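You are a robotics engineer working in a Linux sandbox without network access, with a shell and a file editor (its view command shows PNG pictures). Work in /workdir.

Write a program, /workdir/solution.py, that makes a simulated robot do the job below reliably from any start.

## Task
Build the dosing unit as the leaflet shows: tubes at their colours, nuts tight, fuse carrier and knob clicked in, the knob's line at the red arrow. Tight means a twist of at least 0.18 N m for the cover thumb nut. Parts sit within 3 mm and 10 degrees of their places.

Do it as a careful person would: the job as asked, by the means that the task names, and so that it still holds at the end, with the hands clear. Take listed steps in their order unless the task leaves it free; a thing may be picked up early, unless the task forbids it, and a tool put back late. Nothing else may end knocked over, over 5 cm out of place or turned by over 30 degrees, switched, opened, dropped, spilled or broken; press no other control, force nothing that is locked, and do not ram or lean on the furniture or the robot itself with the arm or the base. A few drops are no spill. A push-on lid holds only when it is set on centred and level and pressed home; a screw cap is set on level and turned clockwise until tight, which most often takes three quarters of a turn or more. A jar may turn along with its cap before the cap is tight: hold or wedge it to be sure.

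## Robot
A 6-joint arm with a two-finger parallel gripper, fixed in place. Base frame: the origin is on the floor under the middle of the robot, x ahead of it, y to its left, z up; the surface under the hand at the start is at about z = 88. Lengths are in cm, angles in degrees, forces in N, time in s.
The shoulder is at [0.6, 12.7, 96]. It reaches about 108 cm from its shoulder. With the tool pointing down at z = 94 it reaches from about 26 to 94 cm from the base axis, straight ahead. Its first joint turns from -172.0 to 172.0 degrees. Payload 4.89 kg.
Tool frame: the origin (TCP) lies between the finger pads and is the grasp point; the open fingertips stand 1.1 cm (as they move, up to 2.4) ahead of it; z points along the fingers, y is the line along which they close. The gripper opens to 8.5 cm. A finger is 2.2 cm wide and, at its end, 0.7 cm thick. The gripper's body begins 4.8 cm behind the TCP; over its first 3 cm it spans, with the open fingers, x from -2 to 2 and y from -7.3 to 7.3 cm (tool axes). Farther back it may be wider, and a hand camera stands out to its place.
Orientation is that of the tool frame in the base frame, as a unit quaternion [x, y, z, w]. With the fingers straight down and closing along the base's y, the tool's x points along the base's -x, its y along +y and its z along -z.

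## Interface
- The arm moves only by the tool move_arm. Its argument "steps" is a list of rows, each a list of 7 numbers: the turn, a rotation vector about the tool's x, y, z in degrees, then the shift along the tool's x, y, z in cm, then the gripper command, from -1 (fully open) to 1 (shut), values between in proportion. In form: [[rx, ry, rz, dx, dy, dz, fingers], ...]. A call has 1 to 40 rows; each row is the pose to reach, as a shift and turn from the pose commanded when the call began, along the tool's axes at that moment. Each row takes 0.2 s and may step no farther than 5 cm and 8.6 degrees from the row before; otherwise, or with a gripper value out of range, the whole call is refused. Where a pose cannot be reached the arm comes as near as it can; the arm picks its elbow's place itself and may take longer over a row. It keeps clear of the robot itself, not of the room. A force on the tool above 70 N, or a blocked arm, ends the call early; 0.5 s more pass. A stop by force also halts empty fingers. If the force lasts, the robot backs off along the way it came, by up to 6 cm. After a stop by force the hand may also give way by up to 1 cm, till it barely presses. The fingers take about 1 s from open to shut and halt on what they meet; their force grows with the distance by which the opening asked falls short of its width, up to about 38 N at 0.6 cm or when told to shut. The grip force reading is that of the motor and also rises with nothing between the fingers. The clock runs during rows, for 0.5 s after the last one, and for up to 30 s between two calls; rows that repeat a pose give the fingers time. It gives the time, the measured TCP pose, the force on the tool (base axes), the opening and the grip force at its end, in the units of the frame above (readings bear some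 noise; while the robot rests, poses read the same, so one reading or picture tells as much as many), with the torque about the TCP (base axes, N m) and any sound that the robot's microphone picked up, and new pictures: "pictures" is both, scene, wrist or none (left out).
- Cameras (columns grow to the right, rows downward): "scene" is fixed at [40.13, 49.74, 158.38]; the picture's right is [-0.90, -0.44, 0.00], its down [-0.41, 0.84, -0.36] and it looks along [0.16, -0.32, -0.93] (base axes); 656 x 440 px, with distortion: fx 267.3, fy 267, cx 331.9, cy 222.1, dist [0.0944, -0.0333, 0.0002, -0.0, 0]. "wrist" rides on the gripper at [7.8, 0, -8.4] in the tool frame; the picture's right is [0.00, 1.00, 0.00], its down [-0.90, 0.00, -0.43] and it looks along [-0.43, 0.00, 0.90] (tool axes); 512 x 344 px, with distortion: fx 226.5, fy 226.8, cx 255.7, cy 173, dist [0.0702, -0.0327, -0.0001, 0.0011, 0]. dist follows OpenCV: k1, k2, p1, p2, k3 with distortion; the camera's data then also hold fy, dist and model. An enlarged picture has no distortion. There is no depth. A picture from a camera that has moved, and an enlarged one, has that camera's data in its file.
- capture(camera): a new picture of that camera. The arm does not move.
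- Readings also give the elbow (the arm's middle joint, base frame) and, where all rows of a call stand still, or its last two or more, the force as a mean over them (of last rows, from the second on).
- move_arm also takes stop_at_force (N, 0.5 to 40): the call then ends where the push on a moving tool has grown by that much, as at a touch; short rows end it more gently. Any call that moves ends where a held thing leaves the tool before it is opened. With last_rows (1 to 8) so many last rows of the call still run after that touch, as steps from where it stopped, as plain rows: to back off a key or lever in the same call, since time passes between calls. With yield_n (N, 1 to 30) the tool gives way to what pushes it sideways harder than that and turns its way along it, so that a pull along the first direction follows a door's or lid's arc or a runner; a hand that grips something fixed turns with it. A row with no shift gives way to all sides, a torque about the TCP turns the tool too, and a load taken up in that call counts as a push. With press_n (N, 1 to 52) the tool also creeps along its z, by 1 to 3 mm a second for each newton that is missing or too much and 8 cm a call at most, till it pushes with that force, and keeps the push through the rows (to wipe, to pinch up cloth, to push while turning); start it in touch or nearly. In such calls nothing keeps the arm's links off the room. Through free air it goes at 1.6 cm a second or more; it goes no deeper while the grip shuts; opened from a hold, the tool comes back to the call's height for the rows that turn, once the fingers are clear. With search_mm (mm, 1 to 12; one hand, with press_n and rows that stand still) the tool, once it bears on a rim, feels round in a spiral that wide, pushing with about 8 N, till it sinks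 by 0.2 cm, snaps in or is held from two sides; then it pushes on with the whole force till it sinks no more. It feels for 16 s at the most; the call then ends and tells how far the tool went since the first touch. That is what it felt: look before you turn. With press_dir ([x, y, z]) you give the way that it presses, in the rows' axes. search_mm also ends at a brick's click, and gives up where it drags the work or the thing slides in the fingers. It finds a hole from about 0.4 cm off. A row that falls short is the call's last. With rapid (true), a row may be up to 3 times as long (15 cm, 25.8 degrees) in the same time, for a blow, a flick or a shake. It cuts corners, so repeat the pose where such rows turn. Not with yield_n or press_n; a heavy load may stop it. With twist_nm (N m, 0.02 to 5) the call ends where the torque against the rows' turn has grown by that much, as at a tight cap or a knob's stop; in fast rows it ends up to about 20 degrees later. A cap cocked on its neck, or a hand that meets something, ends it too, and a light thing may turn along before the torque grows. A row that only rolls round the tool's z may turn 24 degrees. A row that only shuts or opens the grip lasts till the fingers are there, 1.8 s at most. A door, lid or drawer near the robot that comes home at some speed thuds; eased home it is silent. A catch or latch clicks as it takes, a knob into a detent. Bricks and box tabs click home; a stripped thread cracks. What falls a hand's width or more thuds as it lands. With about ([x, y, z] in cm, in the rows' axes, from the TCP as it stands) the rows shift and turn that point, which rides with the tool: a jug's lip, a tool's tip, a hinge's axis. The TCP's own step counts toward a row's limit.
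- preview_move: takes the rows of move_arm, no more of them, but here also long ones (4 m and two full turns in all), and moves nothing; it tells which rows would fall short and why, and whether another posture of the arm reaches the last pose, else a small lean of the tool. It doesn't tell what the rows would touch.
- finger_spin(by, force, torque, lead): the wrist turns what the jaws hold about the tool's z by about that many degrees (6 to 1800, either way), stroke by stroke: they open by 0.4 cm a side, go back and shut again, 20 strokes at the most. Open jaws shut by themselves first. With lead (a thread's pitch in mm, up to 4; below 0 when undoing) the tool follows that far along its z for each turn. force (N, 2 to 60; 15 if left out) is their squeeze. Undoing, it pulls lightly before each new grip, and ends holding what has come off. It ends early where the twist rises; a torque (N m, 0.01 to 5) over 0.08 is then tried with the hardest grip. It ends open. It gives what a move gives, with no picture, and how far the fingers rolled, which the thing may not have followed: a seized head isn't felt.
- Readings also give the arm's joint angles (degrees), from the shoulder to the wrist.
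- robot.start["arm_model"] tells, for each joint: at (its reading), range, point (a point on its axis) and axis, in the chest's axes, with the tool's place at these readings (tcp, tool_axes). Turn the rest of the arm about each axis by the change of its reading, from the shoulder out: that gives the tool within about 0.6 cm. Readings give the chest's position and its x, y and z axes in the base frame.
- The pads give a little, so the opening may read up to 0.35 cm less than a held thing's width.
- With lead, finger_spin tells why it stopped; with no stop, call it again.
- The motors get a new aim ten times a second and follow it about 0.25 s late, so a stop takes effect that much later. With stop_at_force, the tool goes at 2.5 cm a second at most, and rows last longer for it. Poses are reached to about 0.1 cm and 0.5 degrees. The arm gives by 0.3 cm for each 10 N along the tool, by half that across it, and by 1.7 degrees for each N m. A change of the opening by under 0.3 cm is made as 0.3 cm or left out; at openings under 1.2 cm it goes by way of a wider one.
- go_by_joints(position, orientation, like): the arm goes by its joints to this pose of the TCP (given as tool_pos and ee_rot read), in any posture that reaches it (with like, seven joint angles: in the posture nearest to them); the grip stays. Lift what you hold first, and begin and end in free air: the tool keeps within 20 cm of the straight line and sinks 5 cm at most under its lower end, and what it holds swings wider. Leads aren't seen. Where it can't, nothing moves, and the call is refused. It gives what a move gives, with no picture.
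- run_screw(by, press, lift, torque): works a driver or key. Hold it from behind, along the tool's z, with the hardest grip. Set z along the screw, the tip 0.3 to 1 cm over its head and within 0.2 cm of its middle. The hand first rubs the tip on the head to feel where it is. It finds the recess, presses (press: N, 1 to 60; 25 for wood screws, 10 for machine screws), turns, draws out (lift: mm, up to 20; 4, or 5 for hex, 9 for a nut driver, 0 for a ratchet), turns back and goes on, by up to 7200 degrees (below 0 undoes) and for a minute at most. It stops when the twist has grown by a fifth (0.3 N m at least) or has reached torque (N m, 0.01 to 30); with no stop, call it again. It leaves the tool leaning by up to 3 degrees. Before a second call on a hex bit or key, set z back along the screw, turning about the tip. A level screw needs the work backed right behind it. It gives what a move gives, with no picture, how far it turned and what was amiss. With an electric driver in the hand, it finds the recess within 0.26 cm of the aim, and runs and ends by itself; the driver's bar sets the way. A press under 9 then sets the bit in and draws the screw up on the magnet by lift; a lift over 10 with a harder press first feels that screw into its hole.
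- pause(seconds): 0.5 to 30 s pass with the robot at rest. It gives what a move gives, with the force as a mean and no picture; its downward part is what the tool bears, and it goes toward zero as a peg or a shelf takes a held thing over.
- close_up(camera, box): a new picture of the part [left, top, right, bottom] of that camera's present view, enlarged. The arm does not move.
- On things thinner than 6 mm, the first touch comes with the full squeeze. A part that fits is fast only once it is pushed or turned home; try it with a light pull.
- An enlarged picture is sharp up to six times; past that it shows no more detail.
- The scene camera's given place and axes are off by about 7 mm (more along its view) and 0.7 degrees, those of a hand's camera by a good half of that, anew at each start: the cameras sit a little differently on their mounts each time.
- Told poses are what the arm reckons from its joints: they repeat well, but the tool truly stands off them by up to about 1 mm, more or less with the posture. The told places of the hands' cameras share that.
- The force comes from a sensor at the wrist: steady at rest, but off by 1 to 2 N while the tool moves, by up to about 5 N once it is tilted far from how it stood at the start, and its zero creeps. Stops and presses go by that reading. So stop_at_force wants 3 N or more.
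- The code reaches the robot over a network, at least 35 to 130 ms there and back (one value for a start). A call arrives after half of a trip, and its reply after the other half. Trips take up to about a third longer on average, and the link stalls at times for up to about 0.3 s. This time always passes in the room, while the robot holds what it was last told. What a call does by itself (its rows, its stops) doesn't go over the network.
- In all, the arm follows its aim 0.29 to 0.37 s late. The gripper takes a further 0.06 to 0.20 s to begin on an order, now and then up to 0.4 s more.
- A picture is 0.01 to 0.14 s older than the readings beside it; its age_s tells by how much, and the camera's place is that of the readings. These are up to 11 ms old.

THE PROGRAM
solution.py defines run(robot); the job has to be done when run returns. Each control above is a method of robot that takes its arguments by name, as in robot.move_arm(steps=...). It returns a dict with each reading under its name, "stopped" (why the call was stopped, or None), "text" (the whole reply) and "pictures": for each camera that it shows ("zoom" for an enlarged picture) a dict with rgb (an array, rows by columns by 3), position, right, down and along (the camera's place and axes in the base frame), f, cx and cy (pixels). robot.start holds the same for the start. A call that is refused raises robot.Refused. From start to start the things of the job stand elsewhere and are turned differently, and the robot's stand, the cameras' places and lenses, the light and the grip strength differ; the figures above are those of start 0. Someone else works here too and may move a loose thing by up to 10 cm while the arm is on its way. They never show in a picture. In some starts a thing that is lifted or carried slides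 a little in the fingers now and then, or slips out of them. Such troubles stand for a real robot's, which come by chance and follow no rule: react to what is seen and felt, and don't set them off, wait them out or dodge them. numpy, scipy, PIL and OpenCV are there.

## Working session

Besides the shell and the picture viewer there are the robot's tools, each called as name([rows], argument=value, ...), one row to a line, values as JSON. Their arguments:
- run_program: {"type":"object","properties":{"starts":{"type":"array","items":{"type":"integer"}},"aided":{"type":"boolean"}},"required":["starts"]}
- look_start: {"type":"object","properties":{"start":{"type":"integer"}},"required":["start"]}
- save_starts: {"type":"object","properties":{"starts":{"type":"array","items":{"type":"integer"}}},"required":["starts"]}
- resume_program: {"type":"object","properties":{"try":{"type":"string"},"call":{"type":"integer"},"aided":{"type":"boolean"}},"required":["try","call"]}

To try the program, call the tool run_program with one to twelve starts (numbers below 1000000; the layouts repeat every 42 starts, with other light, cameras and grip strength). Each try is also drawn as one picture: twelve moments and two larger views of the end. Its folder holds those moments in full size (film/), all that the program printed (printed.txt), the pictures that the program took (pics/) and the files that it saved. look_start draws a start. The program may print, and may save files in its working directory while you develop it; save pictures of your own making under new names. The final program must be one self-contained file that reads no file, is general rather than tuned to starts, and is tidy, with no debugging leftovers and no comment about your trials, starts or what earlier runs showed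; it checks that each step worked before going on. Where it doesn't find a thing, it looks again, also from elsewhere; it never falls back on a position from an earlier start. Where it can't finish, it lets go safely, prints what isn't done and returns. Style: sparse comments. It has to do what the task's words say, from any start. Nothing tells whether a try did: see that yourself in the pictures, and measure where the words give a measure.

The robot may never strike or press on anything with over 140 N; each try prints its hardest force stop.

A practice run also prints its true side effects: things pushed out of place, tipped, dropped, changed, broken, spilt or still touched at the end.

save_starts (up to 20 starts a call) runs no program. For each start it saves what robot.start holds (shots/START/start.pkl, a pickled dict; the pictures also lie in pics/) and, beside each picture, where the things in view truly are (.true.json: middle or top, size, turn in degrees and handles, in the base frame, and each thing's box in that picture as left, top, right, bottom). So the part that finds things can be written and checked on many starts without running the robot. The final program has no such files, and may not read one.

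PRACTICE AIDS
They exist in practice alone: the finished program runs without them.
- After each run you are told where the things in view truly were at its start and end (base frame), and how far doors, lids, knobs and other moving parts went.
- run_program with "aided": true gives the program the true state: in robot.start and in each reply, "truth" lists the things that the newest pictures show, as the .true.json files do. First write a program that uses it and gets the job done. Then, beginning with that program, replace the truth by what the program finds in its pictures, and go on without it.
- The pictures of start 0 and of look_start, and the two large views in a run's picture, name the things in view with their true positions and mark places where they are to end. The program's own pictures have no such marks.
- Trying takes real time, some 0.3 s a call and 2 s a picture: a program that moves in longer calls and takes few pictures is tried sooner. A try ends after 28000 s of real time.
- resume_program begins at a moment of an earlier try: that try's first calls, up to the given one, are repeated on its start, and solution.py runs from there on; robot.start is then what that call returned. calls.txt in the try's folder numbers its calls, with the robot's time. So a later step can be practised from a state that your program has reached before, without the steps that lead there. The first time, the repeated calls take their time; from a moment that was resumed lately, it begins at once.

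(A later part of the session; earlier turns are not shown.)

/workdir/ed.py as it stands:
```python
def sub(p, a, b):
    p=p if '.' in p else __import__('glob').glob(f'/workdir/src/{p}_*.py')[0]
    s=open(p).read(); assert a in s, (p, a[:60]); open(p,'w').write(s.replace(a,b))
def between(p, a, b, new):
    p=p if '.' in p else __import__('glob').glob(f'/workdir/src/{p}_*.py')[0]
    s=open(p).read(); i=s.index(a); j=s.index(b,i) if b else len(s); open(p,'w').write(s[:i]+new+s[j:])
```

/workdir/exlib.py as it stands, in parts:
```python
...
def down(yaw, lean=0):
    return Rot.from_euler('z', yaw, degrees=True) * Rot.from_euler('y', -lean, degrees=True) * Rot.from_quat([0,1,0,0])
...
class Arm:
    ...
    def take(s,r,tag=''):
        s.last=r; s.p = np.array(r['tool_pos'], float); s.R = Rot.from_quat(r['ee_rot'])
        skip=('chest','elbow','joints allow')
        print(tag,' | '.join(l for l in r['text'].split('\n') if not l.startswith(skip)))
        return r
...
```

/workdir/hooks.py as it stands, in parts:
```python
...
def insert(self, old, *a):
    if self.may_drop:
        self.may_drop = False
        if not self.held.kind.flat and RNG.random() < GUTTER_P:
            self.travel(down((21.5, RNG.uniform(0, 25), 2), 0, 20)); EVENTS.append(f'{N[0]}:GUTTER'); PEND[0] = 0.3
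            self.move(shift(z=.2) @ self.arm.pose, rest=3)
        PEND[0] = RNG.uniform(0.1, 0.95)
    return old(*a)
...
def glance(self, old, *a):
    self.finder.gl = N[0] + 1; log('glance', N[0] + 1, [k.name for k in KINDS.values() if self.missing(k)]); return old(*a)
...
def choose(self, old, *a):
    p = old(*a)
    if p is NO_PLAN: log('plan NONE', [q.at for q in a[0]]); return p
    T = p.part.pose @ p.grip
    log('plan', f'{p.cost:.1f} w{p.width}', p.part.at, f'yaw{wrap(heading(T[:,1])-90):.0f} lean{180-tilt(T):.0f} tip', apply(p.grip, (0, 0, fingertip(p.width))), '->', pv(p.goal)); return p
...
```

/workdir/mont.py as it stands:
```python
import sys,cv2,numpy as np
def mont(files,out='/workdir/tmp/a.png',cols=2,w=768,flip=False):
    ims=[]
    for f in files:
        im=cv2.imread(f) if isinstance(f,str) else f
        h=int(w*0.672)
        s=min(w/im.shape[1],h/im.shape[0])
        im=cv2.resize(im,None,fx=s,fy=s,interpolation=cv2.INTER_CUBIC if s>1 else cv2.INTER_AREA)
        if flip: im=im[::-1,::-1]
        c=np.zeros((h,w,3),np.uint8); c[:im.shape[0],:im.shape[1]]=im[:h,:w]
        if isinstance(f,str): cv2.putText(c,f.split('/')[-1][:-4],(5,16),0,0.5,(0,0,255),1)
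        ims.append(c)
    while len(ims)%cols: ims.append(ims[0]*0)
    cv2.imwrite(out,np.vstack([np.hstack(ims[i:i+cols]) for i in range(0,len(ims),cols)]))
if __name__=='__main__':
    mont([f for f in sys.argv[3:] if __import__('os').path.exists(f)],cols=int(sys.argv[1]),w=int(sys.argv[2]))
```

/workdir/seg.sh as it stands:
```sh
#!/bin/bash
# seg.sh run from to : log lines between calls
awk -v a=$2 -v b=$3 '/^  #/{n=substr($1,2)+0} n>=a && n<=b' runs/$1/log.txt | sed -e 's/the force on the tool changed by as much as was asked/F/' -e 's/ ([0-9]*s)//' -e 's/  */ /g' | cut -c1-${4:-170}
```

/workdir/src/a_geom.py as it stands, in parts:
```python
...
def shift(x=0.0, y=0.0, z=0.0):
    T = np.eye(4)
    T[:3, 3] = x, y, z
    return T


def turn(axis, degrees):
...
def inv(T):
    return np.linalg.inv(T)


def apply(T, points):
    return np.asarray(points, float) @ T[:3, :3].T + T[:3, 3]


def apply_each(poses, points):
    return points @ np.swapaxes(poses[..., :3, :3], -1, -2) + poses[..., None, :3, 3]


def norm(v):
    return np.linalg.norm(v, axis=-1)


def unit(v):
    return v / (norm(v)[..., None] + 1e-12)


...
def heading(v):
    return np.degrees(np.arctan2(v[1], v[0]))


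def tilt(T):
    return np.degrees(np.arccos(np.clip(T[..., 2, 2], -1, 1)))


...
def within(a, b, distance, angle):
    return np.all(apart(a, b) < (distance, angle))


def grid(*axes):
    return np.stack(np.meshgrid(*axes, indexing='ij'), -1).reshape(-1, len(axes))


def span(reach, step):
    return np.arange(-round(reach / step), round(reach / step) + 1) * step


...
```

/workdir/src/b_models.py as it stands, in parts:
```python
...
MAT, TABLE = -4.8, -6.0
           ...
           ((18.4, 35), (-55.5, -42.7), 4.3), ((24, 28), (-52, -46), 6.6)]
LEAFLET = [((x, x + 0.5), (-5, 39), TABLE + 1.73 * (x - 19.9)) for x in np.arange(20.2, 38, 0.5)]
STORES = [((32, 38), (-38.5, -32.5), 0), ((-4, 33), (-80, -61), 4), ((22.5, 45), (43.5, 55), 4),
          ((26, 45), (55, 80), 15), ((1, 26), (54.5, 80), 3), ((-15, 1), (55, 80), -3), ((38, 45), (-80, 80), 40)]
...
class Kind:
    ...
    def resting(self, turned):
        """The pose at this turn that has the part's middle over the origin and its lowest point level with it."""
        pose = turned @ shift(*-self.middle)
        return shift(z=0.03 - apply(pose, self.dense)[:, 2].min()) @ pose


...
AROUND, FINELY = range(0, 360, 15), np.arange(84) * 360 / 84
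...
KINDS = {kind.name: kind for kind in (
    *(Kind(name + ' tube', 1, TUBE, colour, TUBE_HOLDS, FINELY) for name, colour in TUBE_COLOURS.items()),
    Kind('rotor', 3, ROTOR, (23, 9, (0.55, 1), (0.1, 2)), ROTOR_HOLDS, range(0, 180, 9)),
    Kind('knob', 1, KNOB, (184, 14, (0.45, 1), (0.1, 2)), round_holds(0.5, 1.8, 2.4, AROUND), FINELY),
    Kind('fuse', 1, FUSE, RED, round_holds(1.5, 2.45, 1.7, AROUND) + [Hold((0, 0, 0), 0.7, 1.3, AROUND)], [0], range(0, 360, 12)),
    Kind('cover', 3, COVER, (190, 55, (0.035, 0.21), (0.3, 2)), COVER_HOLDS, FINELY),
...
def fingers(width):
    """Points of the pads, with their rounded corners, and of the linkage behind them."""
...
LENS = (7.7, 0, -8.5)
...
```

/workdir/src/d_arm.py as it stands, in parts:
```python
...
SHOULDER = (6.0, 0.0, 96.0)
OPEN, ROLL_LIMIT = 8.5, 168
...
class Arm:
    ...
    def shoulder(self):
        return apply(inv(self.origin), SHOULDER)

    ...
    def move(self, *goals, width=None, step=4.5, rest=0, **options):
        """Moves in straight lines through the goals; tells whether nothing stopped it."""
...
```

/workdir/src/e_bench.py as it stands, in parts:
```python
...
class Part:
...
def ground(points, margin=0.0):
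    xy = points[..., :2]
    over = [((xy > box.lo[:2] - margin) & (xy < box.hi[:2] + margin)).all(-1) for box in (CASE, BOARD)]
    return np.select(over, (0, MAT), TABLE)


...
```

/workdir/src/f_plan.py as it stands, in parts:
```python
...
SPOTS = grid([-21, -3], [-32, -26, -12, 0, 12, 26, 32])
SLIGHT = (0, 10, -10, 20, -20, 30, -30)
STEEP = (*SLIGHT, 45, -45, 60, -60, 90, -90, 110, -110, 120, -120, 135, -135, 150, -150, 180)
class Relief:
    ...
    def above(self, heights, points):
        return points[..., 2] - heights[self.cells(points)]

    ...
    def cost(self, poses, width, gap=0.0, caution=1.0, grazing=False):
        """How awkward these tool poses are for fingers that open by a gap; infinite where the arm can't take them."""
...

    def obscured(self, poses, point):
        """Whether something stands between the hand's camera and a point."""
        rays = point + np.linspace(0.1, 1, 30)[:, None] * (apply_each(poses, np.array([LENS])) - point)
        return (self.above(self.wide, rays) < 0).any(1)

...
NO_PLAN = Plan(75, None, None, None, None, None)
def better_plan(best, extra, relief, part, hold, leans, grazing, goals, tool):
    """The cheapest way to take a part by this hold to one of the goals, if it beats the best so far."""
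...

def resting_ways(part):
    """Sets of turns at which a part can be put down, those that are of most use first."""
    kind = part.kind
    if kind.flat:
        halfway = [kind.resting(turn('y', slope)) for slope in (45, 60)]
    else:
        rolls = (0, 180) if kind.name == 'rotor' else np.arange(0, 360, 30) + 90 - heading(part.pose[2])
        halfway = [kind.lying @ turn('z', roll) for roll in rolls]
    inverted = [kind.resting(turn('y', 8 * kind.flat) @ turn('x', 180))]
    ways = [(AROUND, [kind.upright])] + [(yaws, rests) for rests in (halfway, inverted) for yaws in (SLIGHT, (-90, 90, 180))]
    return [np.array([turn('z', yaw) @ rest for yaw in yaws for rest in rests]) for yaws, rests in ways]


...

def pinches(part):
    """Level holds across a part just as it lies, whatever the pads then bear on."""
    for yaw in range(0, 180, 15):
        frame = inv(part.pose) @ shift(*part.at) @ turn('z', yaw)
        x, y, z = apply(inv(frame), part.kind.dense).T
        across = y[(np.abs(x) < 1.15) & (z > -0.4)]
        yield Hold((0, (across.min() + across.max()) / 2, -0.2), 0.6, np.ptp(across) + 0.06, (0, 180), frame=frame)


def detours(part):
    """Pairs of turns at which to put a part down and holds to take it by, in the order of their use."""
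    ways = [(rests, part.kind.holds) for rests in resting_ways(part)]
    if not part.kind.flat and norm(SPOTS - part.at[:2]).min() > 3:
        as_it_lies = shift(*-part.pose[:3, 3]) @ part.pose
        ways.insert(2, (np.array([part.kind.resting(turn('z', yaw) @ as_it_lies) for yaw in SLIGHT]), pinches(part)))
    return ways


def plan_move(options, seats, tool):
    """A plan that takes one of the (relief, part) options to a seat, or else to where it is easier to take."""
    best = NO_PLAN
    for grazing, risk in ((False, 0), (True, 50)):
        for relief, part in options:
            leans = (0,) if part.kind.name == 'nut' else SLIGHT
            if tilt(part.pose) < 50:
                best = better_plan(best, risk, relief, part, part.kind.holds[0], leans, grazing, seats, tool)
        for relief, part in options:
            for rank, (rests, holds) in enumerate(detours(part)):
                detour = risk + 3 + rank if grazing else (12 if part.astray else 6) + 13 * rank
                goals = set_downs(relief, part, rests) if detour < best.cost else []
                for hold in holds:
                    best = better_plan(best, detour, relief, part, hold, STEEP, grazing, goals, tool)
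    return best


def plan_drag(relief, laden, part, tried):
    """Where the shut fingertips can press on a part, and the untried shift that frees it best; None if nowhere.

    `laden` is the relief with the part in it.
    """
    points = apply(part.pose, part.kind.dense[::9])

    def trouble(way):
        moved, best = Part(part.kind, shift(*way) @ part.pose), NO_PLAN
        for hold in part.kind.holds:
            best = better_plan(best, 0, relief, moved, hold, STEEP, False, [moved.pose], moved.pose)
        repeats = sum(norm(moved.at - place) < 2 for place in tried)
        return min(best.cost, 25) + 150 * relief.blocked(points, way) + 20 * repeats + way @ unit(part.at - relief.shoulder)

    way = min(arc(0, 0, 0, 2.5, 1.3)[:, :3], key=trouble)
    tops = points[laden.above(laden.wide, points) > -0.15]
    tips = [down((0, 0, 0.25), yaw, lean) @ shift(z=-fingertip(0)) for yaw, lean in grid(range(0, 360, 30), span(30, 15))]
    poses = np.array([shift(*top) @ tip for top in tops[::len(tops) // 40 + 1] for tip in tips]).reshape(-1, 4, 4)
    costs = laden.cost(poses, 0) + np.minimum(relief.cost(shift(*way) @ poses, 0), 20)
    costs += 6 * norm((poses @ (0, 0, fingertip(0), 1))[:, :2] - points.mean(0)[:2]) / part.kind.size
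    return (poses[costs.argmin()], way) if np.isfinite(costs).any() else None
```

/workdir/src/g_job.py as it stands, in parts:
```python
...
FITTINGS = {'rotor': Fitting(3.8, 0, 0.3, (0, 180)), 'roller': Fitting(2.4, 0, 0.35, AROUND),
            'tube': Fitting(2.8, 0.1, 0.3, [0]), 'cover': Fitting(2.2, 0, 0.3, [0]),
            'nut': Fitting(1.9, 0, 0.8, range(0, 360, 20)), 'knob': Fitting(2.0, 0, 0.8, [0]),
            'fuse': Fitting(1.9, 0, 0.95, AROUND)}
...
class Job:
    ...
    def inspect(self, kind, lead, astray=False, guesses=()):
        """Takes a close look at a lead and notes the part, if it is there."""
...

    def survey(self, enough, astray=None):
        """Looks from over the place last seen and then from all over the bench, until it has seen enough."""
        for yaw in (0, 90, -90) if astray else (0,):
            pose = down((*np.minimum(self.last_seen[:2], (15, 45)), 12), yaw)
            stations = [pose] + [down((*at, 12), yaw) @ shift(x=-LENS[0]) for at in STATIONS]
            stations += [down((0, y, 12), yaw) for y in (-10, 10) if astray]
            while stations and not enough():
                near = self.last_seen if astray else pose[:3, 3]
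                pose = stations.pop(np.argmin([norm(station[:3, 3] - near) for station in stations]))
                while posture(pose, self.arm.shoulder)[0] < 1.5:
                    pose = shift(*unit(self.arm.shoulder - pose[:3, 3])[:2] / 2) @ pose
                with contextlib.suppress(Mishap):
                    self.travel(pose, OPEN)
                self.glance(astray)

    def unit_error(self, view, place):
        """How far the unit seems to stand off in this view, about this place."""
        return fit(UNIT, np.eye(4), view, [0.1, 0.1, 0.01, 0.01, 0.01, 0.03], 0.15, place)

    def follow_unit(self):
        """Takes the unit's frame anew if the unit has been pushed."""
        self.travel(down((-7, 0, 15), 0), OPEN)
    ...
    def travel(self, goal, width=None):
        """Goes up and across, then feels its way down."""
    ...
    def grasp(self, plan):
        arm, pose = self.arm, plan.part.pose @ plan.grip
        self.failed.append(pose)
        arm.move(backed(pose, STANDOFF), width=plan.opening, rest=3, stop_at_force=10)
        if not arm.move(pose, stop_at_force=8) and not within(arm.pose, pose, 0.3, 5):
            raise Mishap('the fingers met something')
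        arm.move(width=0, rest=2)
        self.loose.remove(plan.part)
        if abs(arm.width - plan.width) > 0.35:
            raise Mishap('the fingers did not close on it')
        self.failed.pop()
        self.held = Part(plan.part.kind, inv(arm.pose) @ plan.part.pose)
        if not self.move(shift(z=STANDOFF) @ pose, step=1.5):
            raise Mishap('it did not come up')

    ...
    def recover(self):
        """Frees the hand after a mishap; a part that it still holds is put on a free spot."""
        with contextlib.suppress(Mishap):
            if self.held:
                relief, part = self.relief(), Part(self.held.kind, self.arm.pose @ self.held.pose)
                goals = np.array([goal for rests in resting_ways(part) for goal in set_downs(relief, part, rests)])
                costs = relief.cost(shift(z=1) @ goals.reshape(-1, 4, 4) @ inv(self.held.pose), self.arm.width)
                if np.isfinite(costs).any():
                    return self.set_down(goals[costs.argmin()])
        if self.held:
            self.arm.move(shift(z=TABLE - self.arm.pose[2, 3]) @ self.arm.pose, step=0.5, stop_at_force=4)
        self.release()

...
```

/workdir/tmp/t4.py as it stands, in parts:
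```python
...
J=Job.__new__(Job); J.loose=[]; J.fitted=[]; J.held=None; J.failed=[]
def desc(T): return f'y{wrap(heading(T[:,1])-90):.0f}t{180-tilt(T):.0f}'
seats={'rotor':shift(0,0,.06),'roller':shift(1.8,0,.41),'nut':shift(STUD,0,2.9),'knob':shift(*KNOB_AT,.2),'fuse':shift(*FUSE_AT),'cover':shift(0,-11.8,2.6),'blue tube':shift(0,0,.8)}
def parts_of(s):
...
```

View /workdir/tmp/a.png

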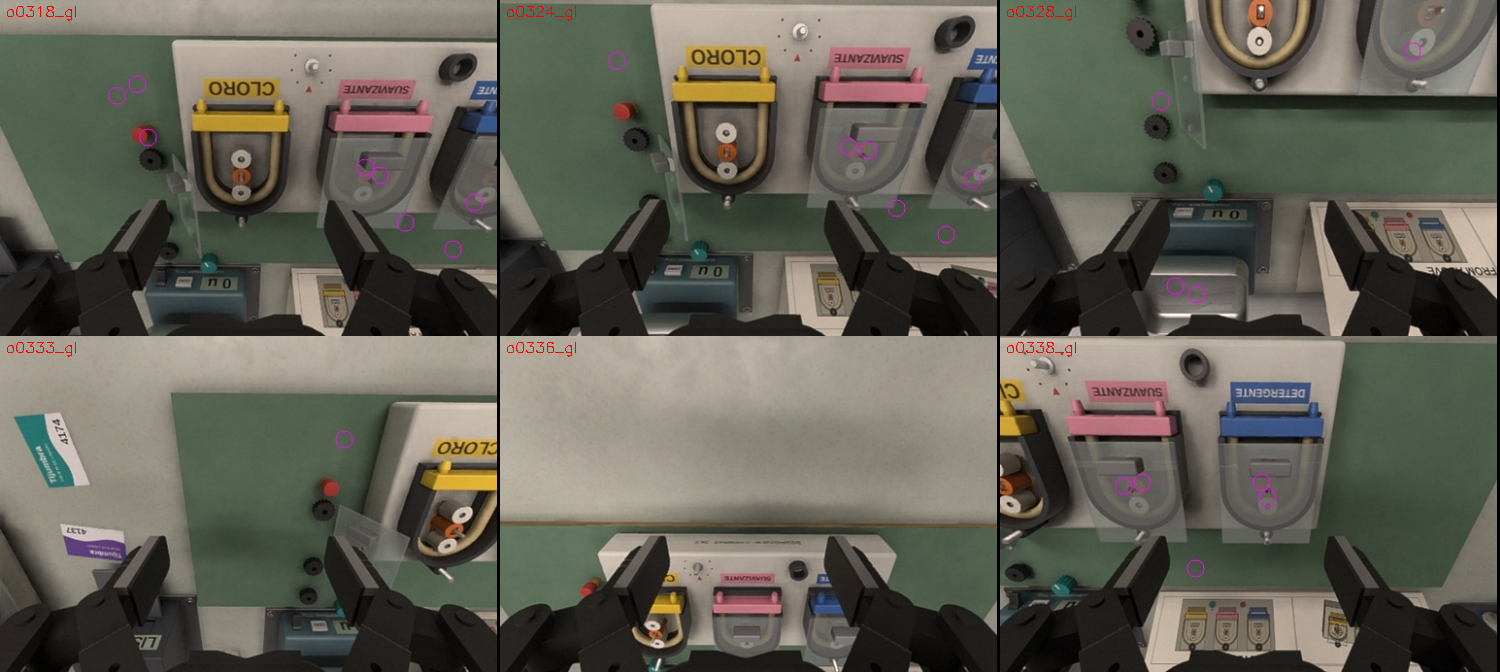

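```bash
cd /workdir && ./seg.sh 025_start211 376 440 175 | grep -v "^glance" | head -90
```

```text
 #376 t692 steps=3 [ 4.01 -22.69 2.01] y137 l0 j-154 F[-0.4, 0.3, -0.3] M-0.02 w2.45 g38.0 
 #377 t694 steps=9 [4.55 0.1 9.06] y160 l0 j-158 F[0.1, -0.2, 0.3] M-0.01 w3.94 g0.1 TEST left the tool
MISHAP 377 it left the fingers
 #378 t696 steps=3 [4.55 0.1 9.07] y160 l0 j-158 F[0.6, -0.2, 0.1] M0.0 w4.56 g0.0 
 #379 t697 steps=2 [ 4.55 0.04 11.97] y160 l0 j-158 F[-0.3, 0.2, -0.8] M-0.03 w4.56 g0.1 
 #380 t703 steps=25 [-6.98 -0.07 14.98] y0 l0 j3 F[0.4, 0.3, 0.4] M-0.02 w8.53 g0.1 
follow 381 [ 0. -0. -0. 0. 0. 0.] left [ 0. -0. -0. 0. 0. 0.]
 #382 t706 steps=6 [ 4.56 0.05 12.03] y0 l0 j2 F[-0.3, -0.7, 0.5] M-0.02 w8.53 g0.0 
examine 384 nut [ 19.6 -23.8 -3.3] 0.00
anyhow 384 nut [ 20.05 -26.85 -5.96] yaw-33.2 tilt10.5 0.29
examine 385 nut [19. -9.2 -3.9] [20.27 -9.67 -6. ] yaw6.8 tilt0.0 0.26
anyhow 385 nut [20. -9.36 -2.92] yaw-89.9 tilt108.2 0.46
examine 386 nut [18.4 8.6 -3.9] 0.00
anyhow 386 nut 0.00
 #387 t713 steps=6 [ 0. 10. 12.] y0 l0 j11 F[1.0, -0.1, 0.2] M-0.02 w8.53 g0.0 
examine 389 nut [ 14.7 -21.2 -3.9] 0.00
anyhow 389 nut [ 15.53 -22.71 -4.77] yaw117.2 tilt0.3 0.93
examine 390 nut [ 0.6 -7.6 1.3] [ 0.33 -7.78 0. ] yaw-6.5 tilt0.0 0.18
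anyhow 390 nut 0.00
examine 391 nut [-3.4 -7.6 1. ] [-4.21 -7.67 -0. ] yaw1.5 tilt0.0 0.16
anyhow 391 nut [-4.56 -4.58 3.13] yaw-68.5 tilt50.2 0.55
examine 392 nut [ 19.6 -24.2 -4. ] [ 19.01 -24.29 -4.8 ] yaw3.2 tilt0.0 0.23
anyhow 392 nut [ 18.95 -22.07 -2.26] yaw82.9 tilt50.5 0.23
examine 393 nut [-1.3 -7.6 0.9] [-0.68 -7.74 0. ] yaw-3.3 tilt0.0 0.19
anyhow 393 nut [-1.9 -5.81 1.63] yaw-80.2 tilt50.3 0.49
 #394 t722 steps=9 [ -0.04 -10.05 11.97] y-0 l0 j-6 F[0.4, 0.4, 0.7] M0.01 w8.53 g0.0 
examine 396 nut [-9.3 4.9 1.3] [-9.21 5.21 -0. ] yaw-1.0 tilt0.0 0.21
anyhow 396 nut [-9.42 4.76 0.48] yaw-105.6 tilt10.8 0.29
examine 397 nut [ 3.5 -4.8 0.9] [ 4.11 -4.39 -0. ] yaw8.9 tilt0.0 0.90
plan 61.2 w2.6459743712915134 [ 4.11 -4.39 0.9 ] yaw105 lean10 tip [ 0.06 -0.59 0.44] -> [ -3. -26. -4.8] yaw-11.1 tilt0.0
 #398 t757 steps=19 [ 4.39 -5.34 6.76] y105 l10 j-110 F[-0.3, -0.1, 0.7] M-0.02 w5.64 g0.2 
examine 399 nut [ 4.1 -4.4 0.9] [ 4.1 -4.35 0.01] yaw8.8 tilt0.0 0.86
anyhow 399 nut [ 4.1 -4.35 0.01] yaw-51.2 tilt0.2 0.86
plan 60.9 w2.6454818427930897 [ 4.1 -4.35 0.91] yaw105 lean10 tip [ 0.08 -0.69 0.42] -> [ -3. -26. -4.8] yaw-11.2 tilt0.0
 #400 t787 steps=4 stop_a=10 [ 4.38 -5.45 6.8 ] y105 l10 j-110 F[-0.1, -0.3, 0.7] M-0.04 w3.03 g0.1 
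 #401 t789 steps=1 stop_a=8 [ 4.4 -5.45 2.79] y105 l10 j-111 F[-0.1, -0.8, 0.1] M-0.04 w3.03 g0.1 
 #402 t791 steps=3 [ 4.4 -5.45 2.8 ] y105 l10 j-111 F[0.4, -0.3, 0.7] M-0.04 w2.48 g37.9 
 #403 t793 steps=3 [ 4.37 -5.45 6.73] y105 l10 j-111 F[1.0, -0.5, -0.4] M-0.02 w2.48 g38.1 
 #404 t796 steps=10 [ -3.14 -27.14 8.44] y85 l10 j-112 F[0.4, -0.1, 1.2] M-0.01 w2.48 g37.7 
 #405 t800 steps=3 stop_a=10 [ -3.17 -27.04 -0.54] y85 l10 j-112 F[0.4, -0.4, 0.4] M0.0 w2.48 g37.8 
hold 406 nut [-0.02 0. 0. -0.19 0.1 -0.25] 0.92
 #407 t802 steps=1 [ -3.1 -27.18 -0.54] y85 l10 j-112 F[-0.1, -0.5, 1.5] M-0.03 w2.48 g37.6 
 #408 t804 steps=8 stop_a=4 [ -3.1 -27.11 -2.04] y85 l10 j-111 F[0.3, -0.2, 1.5] M-0.01 w2.48 g38.0 stopped in row 8: F
lowered -0.03
 #409 t806 steps=3 [ -3.1 -27.11 -2.03] y85 l10 j-111 F[0.4, -0.4, 0.9] M-0.01 w3.09 g0.0 
 #410 t807 steps=3 [ -3.13 -27.14 1.99] y85 l10 j-111 F[-0.8, -0.4, -0.3] M-0.05 w3.09 g0.1 
plan 0.8 w2.5 [ -3. -26. -3.9] yaw89 lean0 tip [-0. 0. 0.35] -> [4.56 0. 2.9 ] yaw20.0 tilt0.0
 #411 t810 steps=5 [ -3.01 -26.01 1.98] y89 l0 j-110 F[0.3, -0.6, -0.1] M0.0 w5.47 g0.2 
examine 412 nut [ -3. -26. -3.9] [ -3.02 -25.99 -4.79] yaw8.5 tilt0.0 0.88
plan 0.8 w2.5 [ -3.02 -25.99 -3.89] yaw89 lean0 tip [0. 0. 0.35] -> [4.56 0. 2.9 ] yaw40.0 tilt0.0
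 #413 t812 steps=4 stop_a=10 [ -3.03 -26.02 1.99] y88 l0 j-110 F[0.1, -0.4, 0.1] M-0.01 w3.47 g0.1 
 #414 t814 steps=1 stop_a=8 [ -3.03 -26.02 -2.09] y88 l0 j-110 F[-0.6, 0.0, 0.7] M0.0 w3.47 g0.0 
 #415 t816 steps=3 [ -3.05 -26.02 -2.09] y88 l0 j-110 F[-0.5, -0.6, 1.2] M0.0 w2.52 g37.7 
 #416 t817 steps=3 [ -3.01 -26.02 1.97] y88 l0 j-110 F[-0.4, -0.1, -0.2] M-0.01 w2.52 g37.8 
 #417 t820 steps=11 [4.42 0.03 8.92] y120 l0 j-118 F[0.1, -0.7, 0.7] M0.0 w2.52 g37.6 
 #418 t822 steps=2 stop_a=10 [4.52 0. 7.46] y120 l0 j-118 F[0.1, 0.0, 1.1] M0.0 w2.52 g37.5 
hold 419 nut [ 0.05 0.03 -0. -0.08 0.52 0.04] 0.91
unit [0.01 0.01 0. ] 0.76
 #420 t824 steps=1 [ 4.52 -0. 7.47] y120 l0 j-118 F[0.0, 0.3, 1.4] M0.0 w2.52 g37.9 
 #421 t825 steps=9 stop_a=6 [4.57 0.05 7.13] y120 l0 j-118 F[-0.9, -0.6, 3.1] M-0.01 w2.52 g37.3 stopped in row 5: F
lowered 1.53
 #422 t826 steps=1 [ 4.54 -0.05 7.44] y120 l1 j-118 F[-0.5, -0.2, 0.5] M0.0 w2.52 g37.6 
 #423 t827 steps=2 [ 4.55 -0.02 7.45] y120 l1 j-118 F[-0.6, 0.0, 0.7] M0.0 w2.52 g37.9 
hold 424 nut [-0.05 -0.01 -0. -0.09 -0.32 -0.05] 0.9
unit [0.03 0.02 0. ] 0.7
 #425 t829 steps=1 [ 4.54 -0.02 7.45] y120 l1 j-118 F[-0.4, -0.2, 0.5] M-0.01 w2.52 g37.9 
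 #426 t831 steps=9 stop_a=8 [ 4.58 -0. 7.12] y120 l1 j-118 F[-0.4, -0.4, 2.7] M0.0 w2.52 g38.1 stopped in row 5: F
lowered 1.52
 #427 t832 steps=1 [ 4.55 -0. 7.42] y119 l0 j-117 F[-0.3, -0.3, -0.1] M-0.01 w2.52 g37.9 
 #428 t833 steps=2 [ 4.57 -0. 7.44] y119 l0 j-117 F[-0.5, -0.2, -0.3] M0.0 w2.52 g38.0 
hold 429 nut [ 0.01 0.01 0. 0. 0.15 -0.16] 0.9
unit [0.04 0.04 0. ] 0.56
 #430 t835 steps=1 [ 4.57 -0. 7.44] y119 l0 j-117 F[-0.7, -0.8, -0.2] M-0.01 w2.52 g38.0 
 #431 t837 steps=10 stop_a=10 [4.62 0. 7.11] y119 l0 j-117 F[-0.5, -0.3, 2.0] M0.01 w2.52 g38.3 stopped in row 5: F
lowered 1.51
 #432 t838 steps=1 [4.49 0.05 7.42] y120 l0 j-118 F[-0.3, -0.7, 0.3] M0.0 w2.52 g38.2 
 #433 t839 steps=2 [4.5 0.04 7.44] y120 l0 j-118 F[-0.2, -0.8, 0.6] M0.0 w2.52 g38.1 
hold 434 nut [ 0.01 0. 0. -0.01 -0.08 0.12] 0.89
unit [0.02 0.03 0. ] 0.58
 #435 t841 steps=1 [4.5 0.04 7.44] y120 l0 j-118 F[-0.2, -0.7, 0.5] M0.0 w2.52 g37.3 
 #436 t843 steps=10 stop_a=12 [4.57 0.03 7.08] y120 l0 j-118 F[0.4, 0.0, 2.8] M-0.02 w2.52 g38.2 stopped in row 6: F
lowered 1.48
 #437 t844 steps=1 [ 4.5 -0.05 7.42] y120 l0 j-118 F[0.4, -0.2, -0.6] M0.0 w2.52 g37.7 
MISHAP 437 it did not go on
 #438 t850 steps=27 [-20.95 12.07 9.23] y-55 l0 j73 F[0.5, 0.7, 0.0] M-0.02 w2.52 g38.1 
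 #439 t856 steps=4 stop_a=10 [-20.98 12.12 -1.76] y-55 l0 j73 F[-0.6, -0.2, -0.2] M-0.01 w2.52 g37.7 
hold 440 nut [-0.01 -0.02 0. -0.01 0.11 -0.12] 0.87
```

```bash
cd /workdir && python3 mont.py 3 500 runs/025_start211/o0395_gl.jpg runs/025_start211/o0399_ex_nut.jpg runs/025_start211/o0419_hold_nut.jpg $(ls runs/025_start229/o01[2]*_gl.jpg | head -2) $(ls runs/025_start240/o024*_gl.jpg | head -1); for r in 229 240; do grep -E "^(examine|anyhow) [0-9]+ roller" runs/025_start$r/log.txt | grep -E "\[ ?(19|20|21)\.[0-9]* +(1[0-9])\.[0-9]* +-[456][.0-9 ]*\] yaw" | awk '$NF>0.35' | sed 's/  */ /g' | cut -c1-110 | head -14; grep -E "^plan" runs/025_start$r/log.txt | tail -7| sed 's/  */ /g' | cut -c1-150; done
```

```text
examine 125 roller [20. 18.6 -4.8] [20.95 18.59 -5.1 ] yaw-12.4 tilt90.0 0.60
examine 130 roller [19.9 18.5 -4.8] [20.95 18.58 -5.1 ] yaw-12.4 tilt90.0 0.58
anyhow 130 roller [21.09 18.34 -4.64] yaw-18.6 tilt113.8 0.43
anyhow 132 roller [21.11 18.38 -4.67] yaw-21.7 tilt112.5 0.59
examine 140 roller [20. 18.7 -4.8] [19.31 18.99 -5.1 ] yaw167.5 tilt90.0 0.56
anyhow 142 roller [20.36 19.9 -4.76] yaw77.4 tilt69.4 0.67
examine 148 roller [18.7 18. -3.6] [20.87 18.59 -5.1 ] yaw-12.7 tilt90.0 0.47
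examine 166 roller [18.4 19.1 -3.6] [19.08 19.07 -5.1 ] yaw167.3 tilt90.0 0.40
examine 272 roller [20.1 18.4 -4.8] [19.3 18.97 -5.1 ] yaw167.5 tilt90.0 0.50
anyhow 272 roller [19.14 18.74 -4.12] yaw171.0 tilt84.1 0.59
anyhow 275 roller [20.25 18.45 -5.78] yaw-168.2 tilt19.3 0.43
examine 281 roller [20.1 18.4 -4.8] [19.3 18.98 -5.1 ] yaw167.6 tilt90.0 0.59
examine 289 roller [20. 18.5 -4.8] [19.29 18.99 -5.1 ] yaw167.2 tilt90.0 0.52
anyhow 296 roller [20.33 18.26 -4.99] yaw-73.4 tilt33.6 0.39
plan 0.5 w1.78 [ 9.1 20.41 -3.59] yaw-75 lean0 tip [-0. 0. 0.69] -> [-1.8 11.8 0.41] yaw-105.0 tilt0.0
plan 0.9 w1.78 [13.6 19.42 -3.6 ] yaw3 lean0 tip [0. 0. 0.69] -> [ 1.8 11.8 0.41] yaw0.0 tilt0.0
plan 0.9 w1.78 [13.64 19.4 -3.59] yaw3 lean0 tip [0. 0. 0.69] -> [ 1.8 11.8 0.41] yaw0.0 tilt0.0
plan 0.9 w1.78 [-16.69 21.95 -4.79] yaw4 lean0 tip [0. 0. 0.69] -> [1.8 0. 0.41] yaw0.0 tilt0.0
plan 0.9 w1.78 [-16.67 21.92 -4.79] yaw15 lean0 tip [0. 0. 0.69] -> [1.8 0. 0.41] yaw-15.0 tilt0.0
plan 1.4 w1.78 [ 8.62 15.29 -3.6 ] yaw14 lean10 tip [-0.28 -0.08 0.73] -> [-1.8 -0. 0.41] yaw-15.0 tilt0.0
plan 0.7 w1.78 [ 8.65 15.21 -3.6 ] yaw1 lean0 tip [0. 0. 0.69] -> [-1.8 -0. 0.41] yaw0.0 tilt0.0
examine 243 roller [19.8 13.6 -4.8] [20.07 12.82 -5.1 ] yaw-96.7 tilt90.0 0.36
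anyhow 243 roller [19.21 13.85 -4.55] yaw-89.9 tilt41.9 0.36
examine 250 roller [19.7 13.7 -4.8] [19.44 13.69 -5.1 ] yaw179.8 tilt90.0 0.40
examine 257 roller [18.9 14.6 -3.6] [20.1 14.62 -5.1 ] yaw87.0 tilt90.0 0.66
anyhow 261 roller [20.01 14.75 -4.89] yaw92.8 tilt83.5 0.48
anyhow 266 roller [20.92 13.7 -4.89] yaw95.3 tilt56.8 0.39
anyhow 274 roller [19.82 12.02 -5.7 ] yaw90.0 tilt44.3 0.56
examine 296 roller [19. 12.4 -3.6] [20.05 12.77 -5.1 ] yaw-92.8 tilt90.0 0.67
examine 298 roller [19.9 11.7 -4.8] [20.06 12.69 -5.1 ] yaw-92.5 tilt90.0 0.47
anyhow 298 roller [19.68 13.91 -4.42] yaw91.1 tilt94.3 0.49
examine 383 roller [19.8 13.6 -4.8] [20.19 14.46 -5.09] yaw87.0 tilt90.0 0.59
anyhow 383 roller [20.98 13.65 -4.75] yaw-3.2 tilt103.3 0.66
examine 392 roller [19.7 13.5 -4.8] [20.18 14.49 -5.1 ] yaw86.9 tilt90.0 0.49
anyhow 392 roller [19.48 13.66 -5.08] yaw-94.8 tilt40.5 0.46
plan 0.7 w1.78 [ 5.51 20.5 -3.57] yaw-106 lean0 tip [-0. -0. 0.69] -> [ -1.8 -11.8 0.41] yaw-75.0 tilt0.0
plan NONE [array([20.17, 13.34, -5.1 ])]
plan 29.7 w1.78 [ 20.05 -13.54 -2.45] yaw-0 lean19 tip [-0. -0.05 1.95] -> [ -1.77 -26. -3.9 ] yaw-0.0 tilt90.0
plan 64.3 w1.8004407368993158 [ 20.84 -13.6 -2.07] yaw0 lean20 tip [0. 0.43 0.64] -> [-21.81 -0. -5.44] yaw90.0 tilt41.1
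plan 63.8 w1.78 [-4.55 -1.77 0.9 ] yaw90 lean15 tip [ 0.03 -0.1 1.23] -> [-19.77 -12. -5.1 ] yaw-0.0 tilt90.0
plan 22.9 w1.78 [-5. -1.79 1.53] yaw180 lean69 tip [0. 0.77 1. ] -> [-21. 0. -6.03] yaw-90.0 tilt0.0
plan 20.6 w1.78 [-4.22 -2.31 2.54] yaw90 lean28 tip [-0. -0.22 1.11] -> [-21. -12. -6.03] yaw180.0 tilt0.0
```

View /workdir/tmp/a.png

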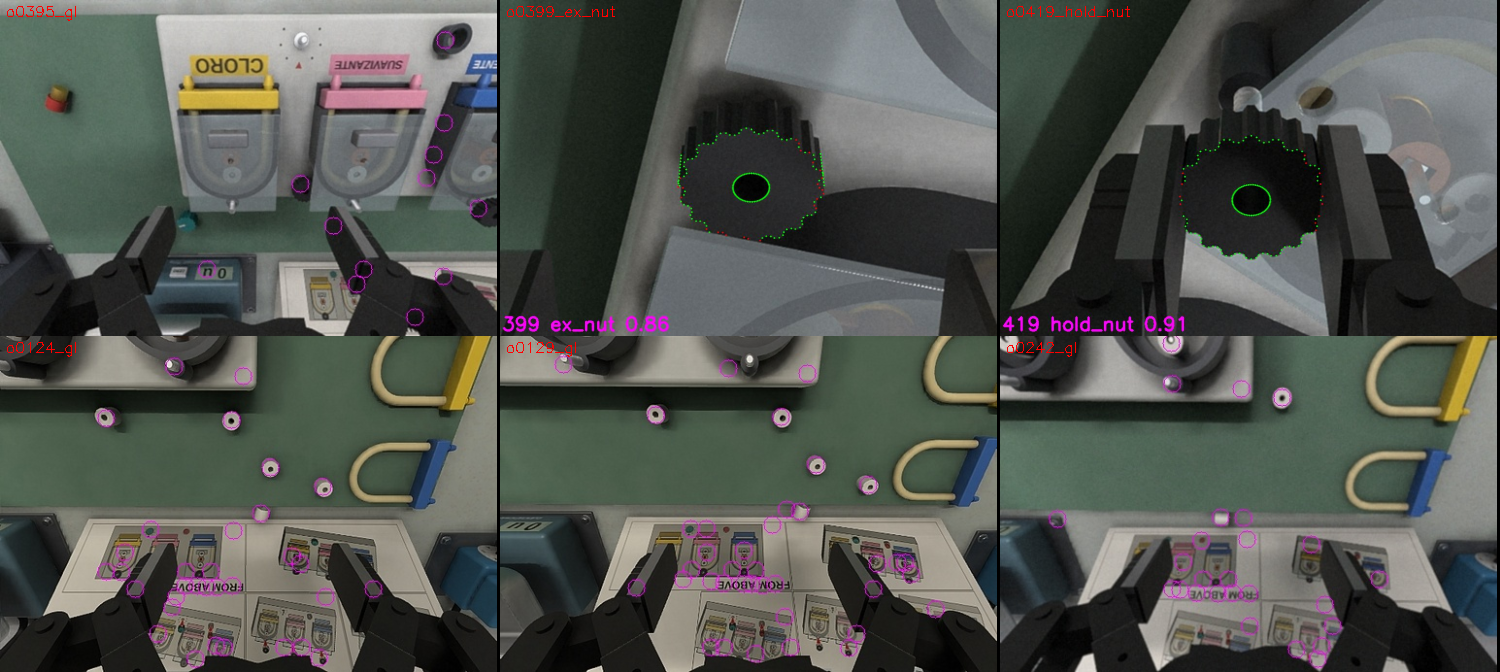

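```bash
cd /workdir && cat > tmp/e1.py <<'E'
import sys; sys.path.insert(0,'.')
from ed import *
between('b','LEAFLET = ','STORES = ','LEAFLET = [((x, x + 0.5), (-5, 39), TABLE + 2.2 * (x - 20.8)) for x in np.arange(21.1, 38, 0.5)]\n')
between('f','def resting_ways(','def pinches(','''# A way to put a part down: how far that is from done, its poses, and the lean at which it is next taken.
Rest = collections.namedtuple('Rest', 'cost poses lean')


def resting_ways(part):
    kind = part.kind
    if kind.flat:
        halfway = Rest(16, [kind.resting(turn('y', slope)) for slope in (45, 60)], 0)
    else:
        rolls = (0, 180) if kind.name == 'rotor' else np.arange(0, 360, 30) + 90 - heading(part.pose[2])
        halfway = Rest(16, [kind.lying @ turn('z', roll) for roll in rolls], 45)
    return [Rest(0, [kind.upright], 0), halfway, Rest(34, [kind.resting(turn('y', 8 * kind.flat) @ turn('x', 180))], 55)]


def set_downs(relief, part, rest):
    """Poses on the nearest other free, level spots of the bench, turned so that the hand can come at them again."""
    spots, free = np.c_[SPOTS, np.minimum(ground(SPOTS), MAT)], []
    yaws = AROUND if len(rest.poses) < 3 else AROUND[::2]
    rests = np.array([[turn('z', yaw) @ pose for pose in rest.poses] for yaw in yaws])
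    tools = np.array([down((0, 0, 3.5), yaw, rest.lean) @ turn('z', roll) for yaw in yaws for roll in (0, 180)])
    for spot in sorted(spots, key=lambda spot: norm(spot - part.at) + abs(spot[1]) / 2):
        handy = np.isfinite(relief.cost(shift(*spot) @ tools, 2)).reshape(-1, 2).any(1)
        poses = shift(*spot) @ rests[handy].reshape(-1, 4, 4)
        cells = relief.cells(apply_each(poses, part.kind.sparse))
        level = ((relief.wide[cells] < spot[2] + 0.1) & (relief.near[cells] > spot[2] - 0.1)).all(1)
        if level.any() and norm(spot - part.at) > 3:
            free.append(poses[level])
    return [pose for poses in free[:4] for pose in poses]


''')
between('f','def detours(','def plan_drag','''def detours(part):
    """Pairs of a way to put a part down and the holds to take it by."""
    ways = [(rest, part.kind.holds) for rest in resting_ways(part)]
    if not part.kind.flat and norm(SPOTS - part.at[:2]).min() > 3:
        ways.append((Rest(30, [part.kind.resting(shift(*-part.pose[:3, 3]) @ part.pose)], 0), pinches(part)))
    return ways


def plan_move(options, seats, tool):
    """A plan that takes one of the (relief, part) options to a seat, or else to where it is easier to take."""
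    best = NO_PLAN
    for grazing, risk in ((False, 0), (True, 50)):
        for relief, part in options:
            leans = (0,) if part.kind.name == 'nut' else SLIGHT
            if tilt(part.pose) < 50:
                best = better_plan(best, risk, relief, part, part.kind.holds[0], leans, grazing, seats, tool)
        for relief, part in options:
            for rest, holds in detours(part):
                detour = risk + 3 + rest.cost / 10 if grazing else (12 if part.astray else 6) + rest.cost
                goals = set_downs(relief, part, rest) if detour < best.cost else []
                for hold in holds if goals else ():
                    best = better_plan(best, detour, relief, part, hold, STEEP, grazing, goals, tool)
    return best


''')
sub('f','''    def obscured(self''','''    def sidestep(self, points):
        """The least level shift that brings these points out from under other things."""
        ways = grid(span(2, 0.25), span(2, 0.25), [0])
        return ways[np.argmin((self.above(self.near, points + ways[:, None]) < -0.5).sum(1) + norm(ways))]

    def obscured(self''')
sub('g','''        self.held = Part(plan.part.kind, inv(arm.pose) @ plan.part.pose)
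''','''        kind = plan.part.kind
        self.held = Part(kind, inv(arm.pose) @ plan.part.pose)
        if plan.part.astray and not kind.flat:
            load = np.vstack([apply(plan.part.pose, kind.sparse), apply(pose, fingers(plan.width))])
            pose = shift(*self.relief().sidestep(load)) @ pose
            self.move(shift(z=0.2) @ pose, stop_at_force=6)
''')
sub('g','''[goal for rests in resting_ways(part) for goal in set_downs(relief, part, rests)]''','''[goal for rest in resting_ways(part) for goal in set_downs(relief, part, rest)]''')
sub('g','''    def survey(self''','''    def confirm(self, part):
        """Looks at a doubtful part again, from close by and as nearly along its axis as can be."""
        relief = self.relief()
        poses = np.array([down(part.at + (0, 0, rise), yaw, lean) for rise, yaw, lean in grid((7, 10), AROUND, (0, 20))])
        end_on = np.abs(unit(apply_each(poses, np.array([LENS]))[:, 0] - part.at) @ part.pose[:3, 2])
        costs = relief.cost(poses, OPEN) + 5 * (relief.obscured(poses, part.at + (0, 0, 1)) - end_on)
        self.loose.remove(part)
        if np.isfinite(costs).any():
            self.travel(poses[costs.argmin()], OPEN)
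            if self.inspect(part.kind, part.at, True, [part.pose]):
                return
        self.vacant.append(part.at)

    def survey(self''')
sub('g','''                self.glance(astray)

''','''                self.glance(astray)
            doubtful = [part for part in self.loose if part.kind is astray and not part.sure]
            for part in sorted(doubtful, key=lambda part: -part.support):
                if part in self.loose and not enough():
                    with contextlib.suppress(Mishap):
                        self.confirm(part)

''')
E
python3 tmp/e1.py; cat > tmp/t20.py <<'E'
exec(open('/workdir/tmp/t4.py').read().split("if __name__")[0])
rng=np.random.default_rng(int(sys.argv[1])); T0=time.time(); C=collections.Counter()
while time.time()-T0<float(sys.argv[2]):
    s=int(rng.integers(42)); U,_=parts_of(s); J.arm=types.SimpleNamespace(shoulder=apply(inv(U),SHOULDER),pose=down((0,0,12),0),origin=U)
    name=rng.choice(sys.argv[3:] or list(seats)+['fuse']); k=KINDS[name]; seat=seats[name]; fi=FITTINGS[name.split()[-1]]
    nm='flip' if k.flat else 'side' if name=='roller' else rng.choice(['side','side','flip'] if name=='fuse' else ['side','flip'])
    rest=k.lying if nm=='side' else k.resting(turn('y',8*k.flat)@turn('x',180))
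    while True:
        at=np.r_[rng.uniform(-24,17),rng.uniform(-36,36),0]; at[2]=ground(at)
        if name=='fuse' and rng.random()<.6: at=np.r_[rng.uniform(-8,0),rng.uniform(-27,-22),MAT]
        if at[2]<0 and ground(at,k.size+1.5)==ground(at,-k.size): break
    yaw=rng.uniform(-180,180); part=Part(k,shift(*at)@turn('z',yaw)@rest); part.astray=name!='fuse'; out=[]; ok=False; t=time.time()
    for it in range(6):
        p=J.choose([part],[seat@turn('z',a) for a in fi.turns])
        if p is NO_PLAN: out.append('NONE'); break
        out.append(f'w{p.width:.1f} c{p.cost:.0f} {desc(part.pose@p.grip)}>{desc(p.goal@p.grip)} T{tilt(p.goal):.0f}@{p.goal[0,3]:.0f},{p.goal[1,3]:.0f}')
        if within(p.goal,seat,1,360): ok=True; break
        part=Part(k,p.goal if not(k.flat and 20<tilt(p.goal)<90) else shift(*p.goal[:2,3],ground(p.goal[:3,3]))); part.astray=True
    need=2+(nm=='flip' and not k.flat); C[str(name),str(nm),len(out)-need if ok else 'X']+=1
    if not ok or len(out)>need+1: print(s,J.arm.shoulder[:2].round(),name,nm,at[:2].round(),round(yaw),' | '.join(out),f'{time.time()-t:.0f}s',flush=True)
print(sorted(C.items(),key=str))
E
export OMP_NUM_THREADS=1 OPENBLAS_NUM_THREADS=1; (timeout 570 python3 tmp/t20.py 1 480 > tmp/o1.txt 2>&1 &  timeout 570 python3 tmp/t20.py 2 480 > tmp/o2.txt 2>&1; wait); cut -c1-700 tmp/o1.txt tmp/o2.txt
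```

```text
6 [-59.   7.] cover flip [  3. -33.] -7 w8.4 c56 y-7t8>y-15t8 T172@-4,-26 | w8.4 c56 y-15t8>y-30t8 T172@-4,-32 | w8.4 c45 y150t52>y-60t60 T60@-21,1 | w1.2 c1 y-90t0>y-90t0 T0@0,-12 11s
[(('blue tube', 'flip', 0), 12), (('blue tube', 'flip', 1), 8), (('cover', 'flip', 0), 12), (('cover', 'flip', 1), 3), (('cover', 'flip', 2), 1), (('fuse', 'flip', 0), 7), (('fuse', 'side', 0), 11), (('fuse', 'side', 1), 4), (('knob', 'flip', 0), 6), (('knob', 'side', 0), 6), (('knob', 'side', 1), 3), (('nut', 'flip', 0), 3), (('nut', 'flip', 1), 1), (('nut', 'side', 0), 3), (('nut', 'side', 1), 1), (('roller', 'side', 0), 11), (('roller', 'side', 1), 3), (('rotor', 'flip', 0), 11), (('rotor', 'side', 0), 7)]
24 [-57.  -2.] knob side [ 3. 33.] -125 w2.4 c19 y-125t30>y105t60 T0@-3,32 | w2.4 c12 y0t0>y0t0 T0@-21,26 | w2.4 c12 y0t0>y-15t0 T0@-21,12 | w2.4 c1 y0t0>y-180t0 T0@-9,-6 8s
26 [-62.  18.] rotor flip [ 15. -13.] -124 w3.5 c42 y15t0>y0t0 T180@-3,-26 | w4.8 c46 y-49t0>y-60t0 T180@-3,-32 | w4.8 c35 y-60t30>y-105t60 T90@-21,-13 | w4.1 c21 y75t45>y30t45 T0@-3,-26 | w1.6 c1 y-60t0>y0t0 T0@0,0 21s
[(('blue tube', 'flip', 0), 9), (('blue tube', 'flip', 1), 3), (('cover', 'flip', 0), 4), (('cover', 'flip', 1), 2), (('fuse', 'flip', 0), 4), (('fuse', 'side', 0), 7), (('fuse', 'side', 1), 5), (('knob', 'flip', 0), 5), (('knob', 'flip', 1), 1), (('knob', 'side', 0), 6), (('knob', 'side', 1), 2), (('knob', 'side', 2), 1), (('nut', 'flip', 0), 4), (('nut', 'side', 0), 5), (('nut', 'side', 1), 4), (('roller', 'side', 0), 8), (('roller', 'side', 1), 6), (('rotor', 'flip', 0), 8), (('rotor', 'flip', 1), 2), (('rotor', 'flip', 2), 1), (('rotor', 'side', 0), 5), (('rotor', 'side', 1), 6)]
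```

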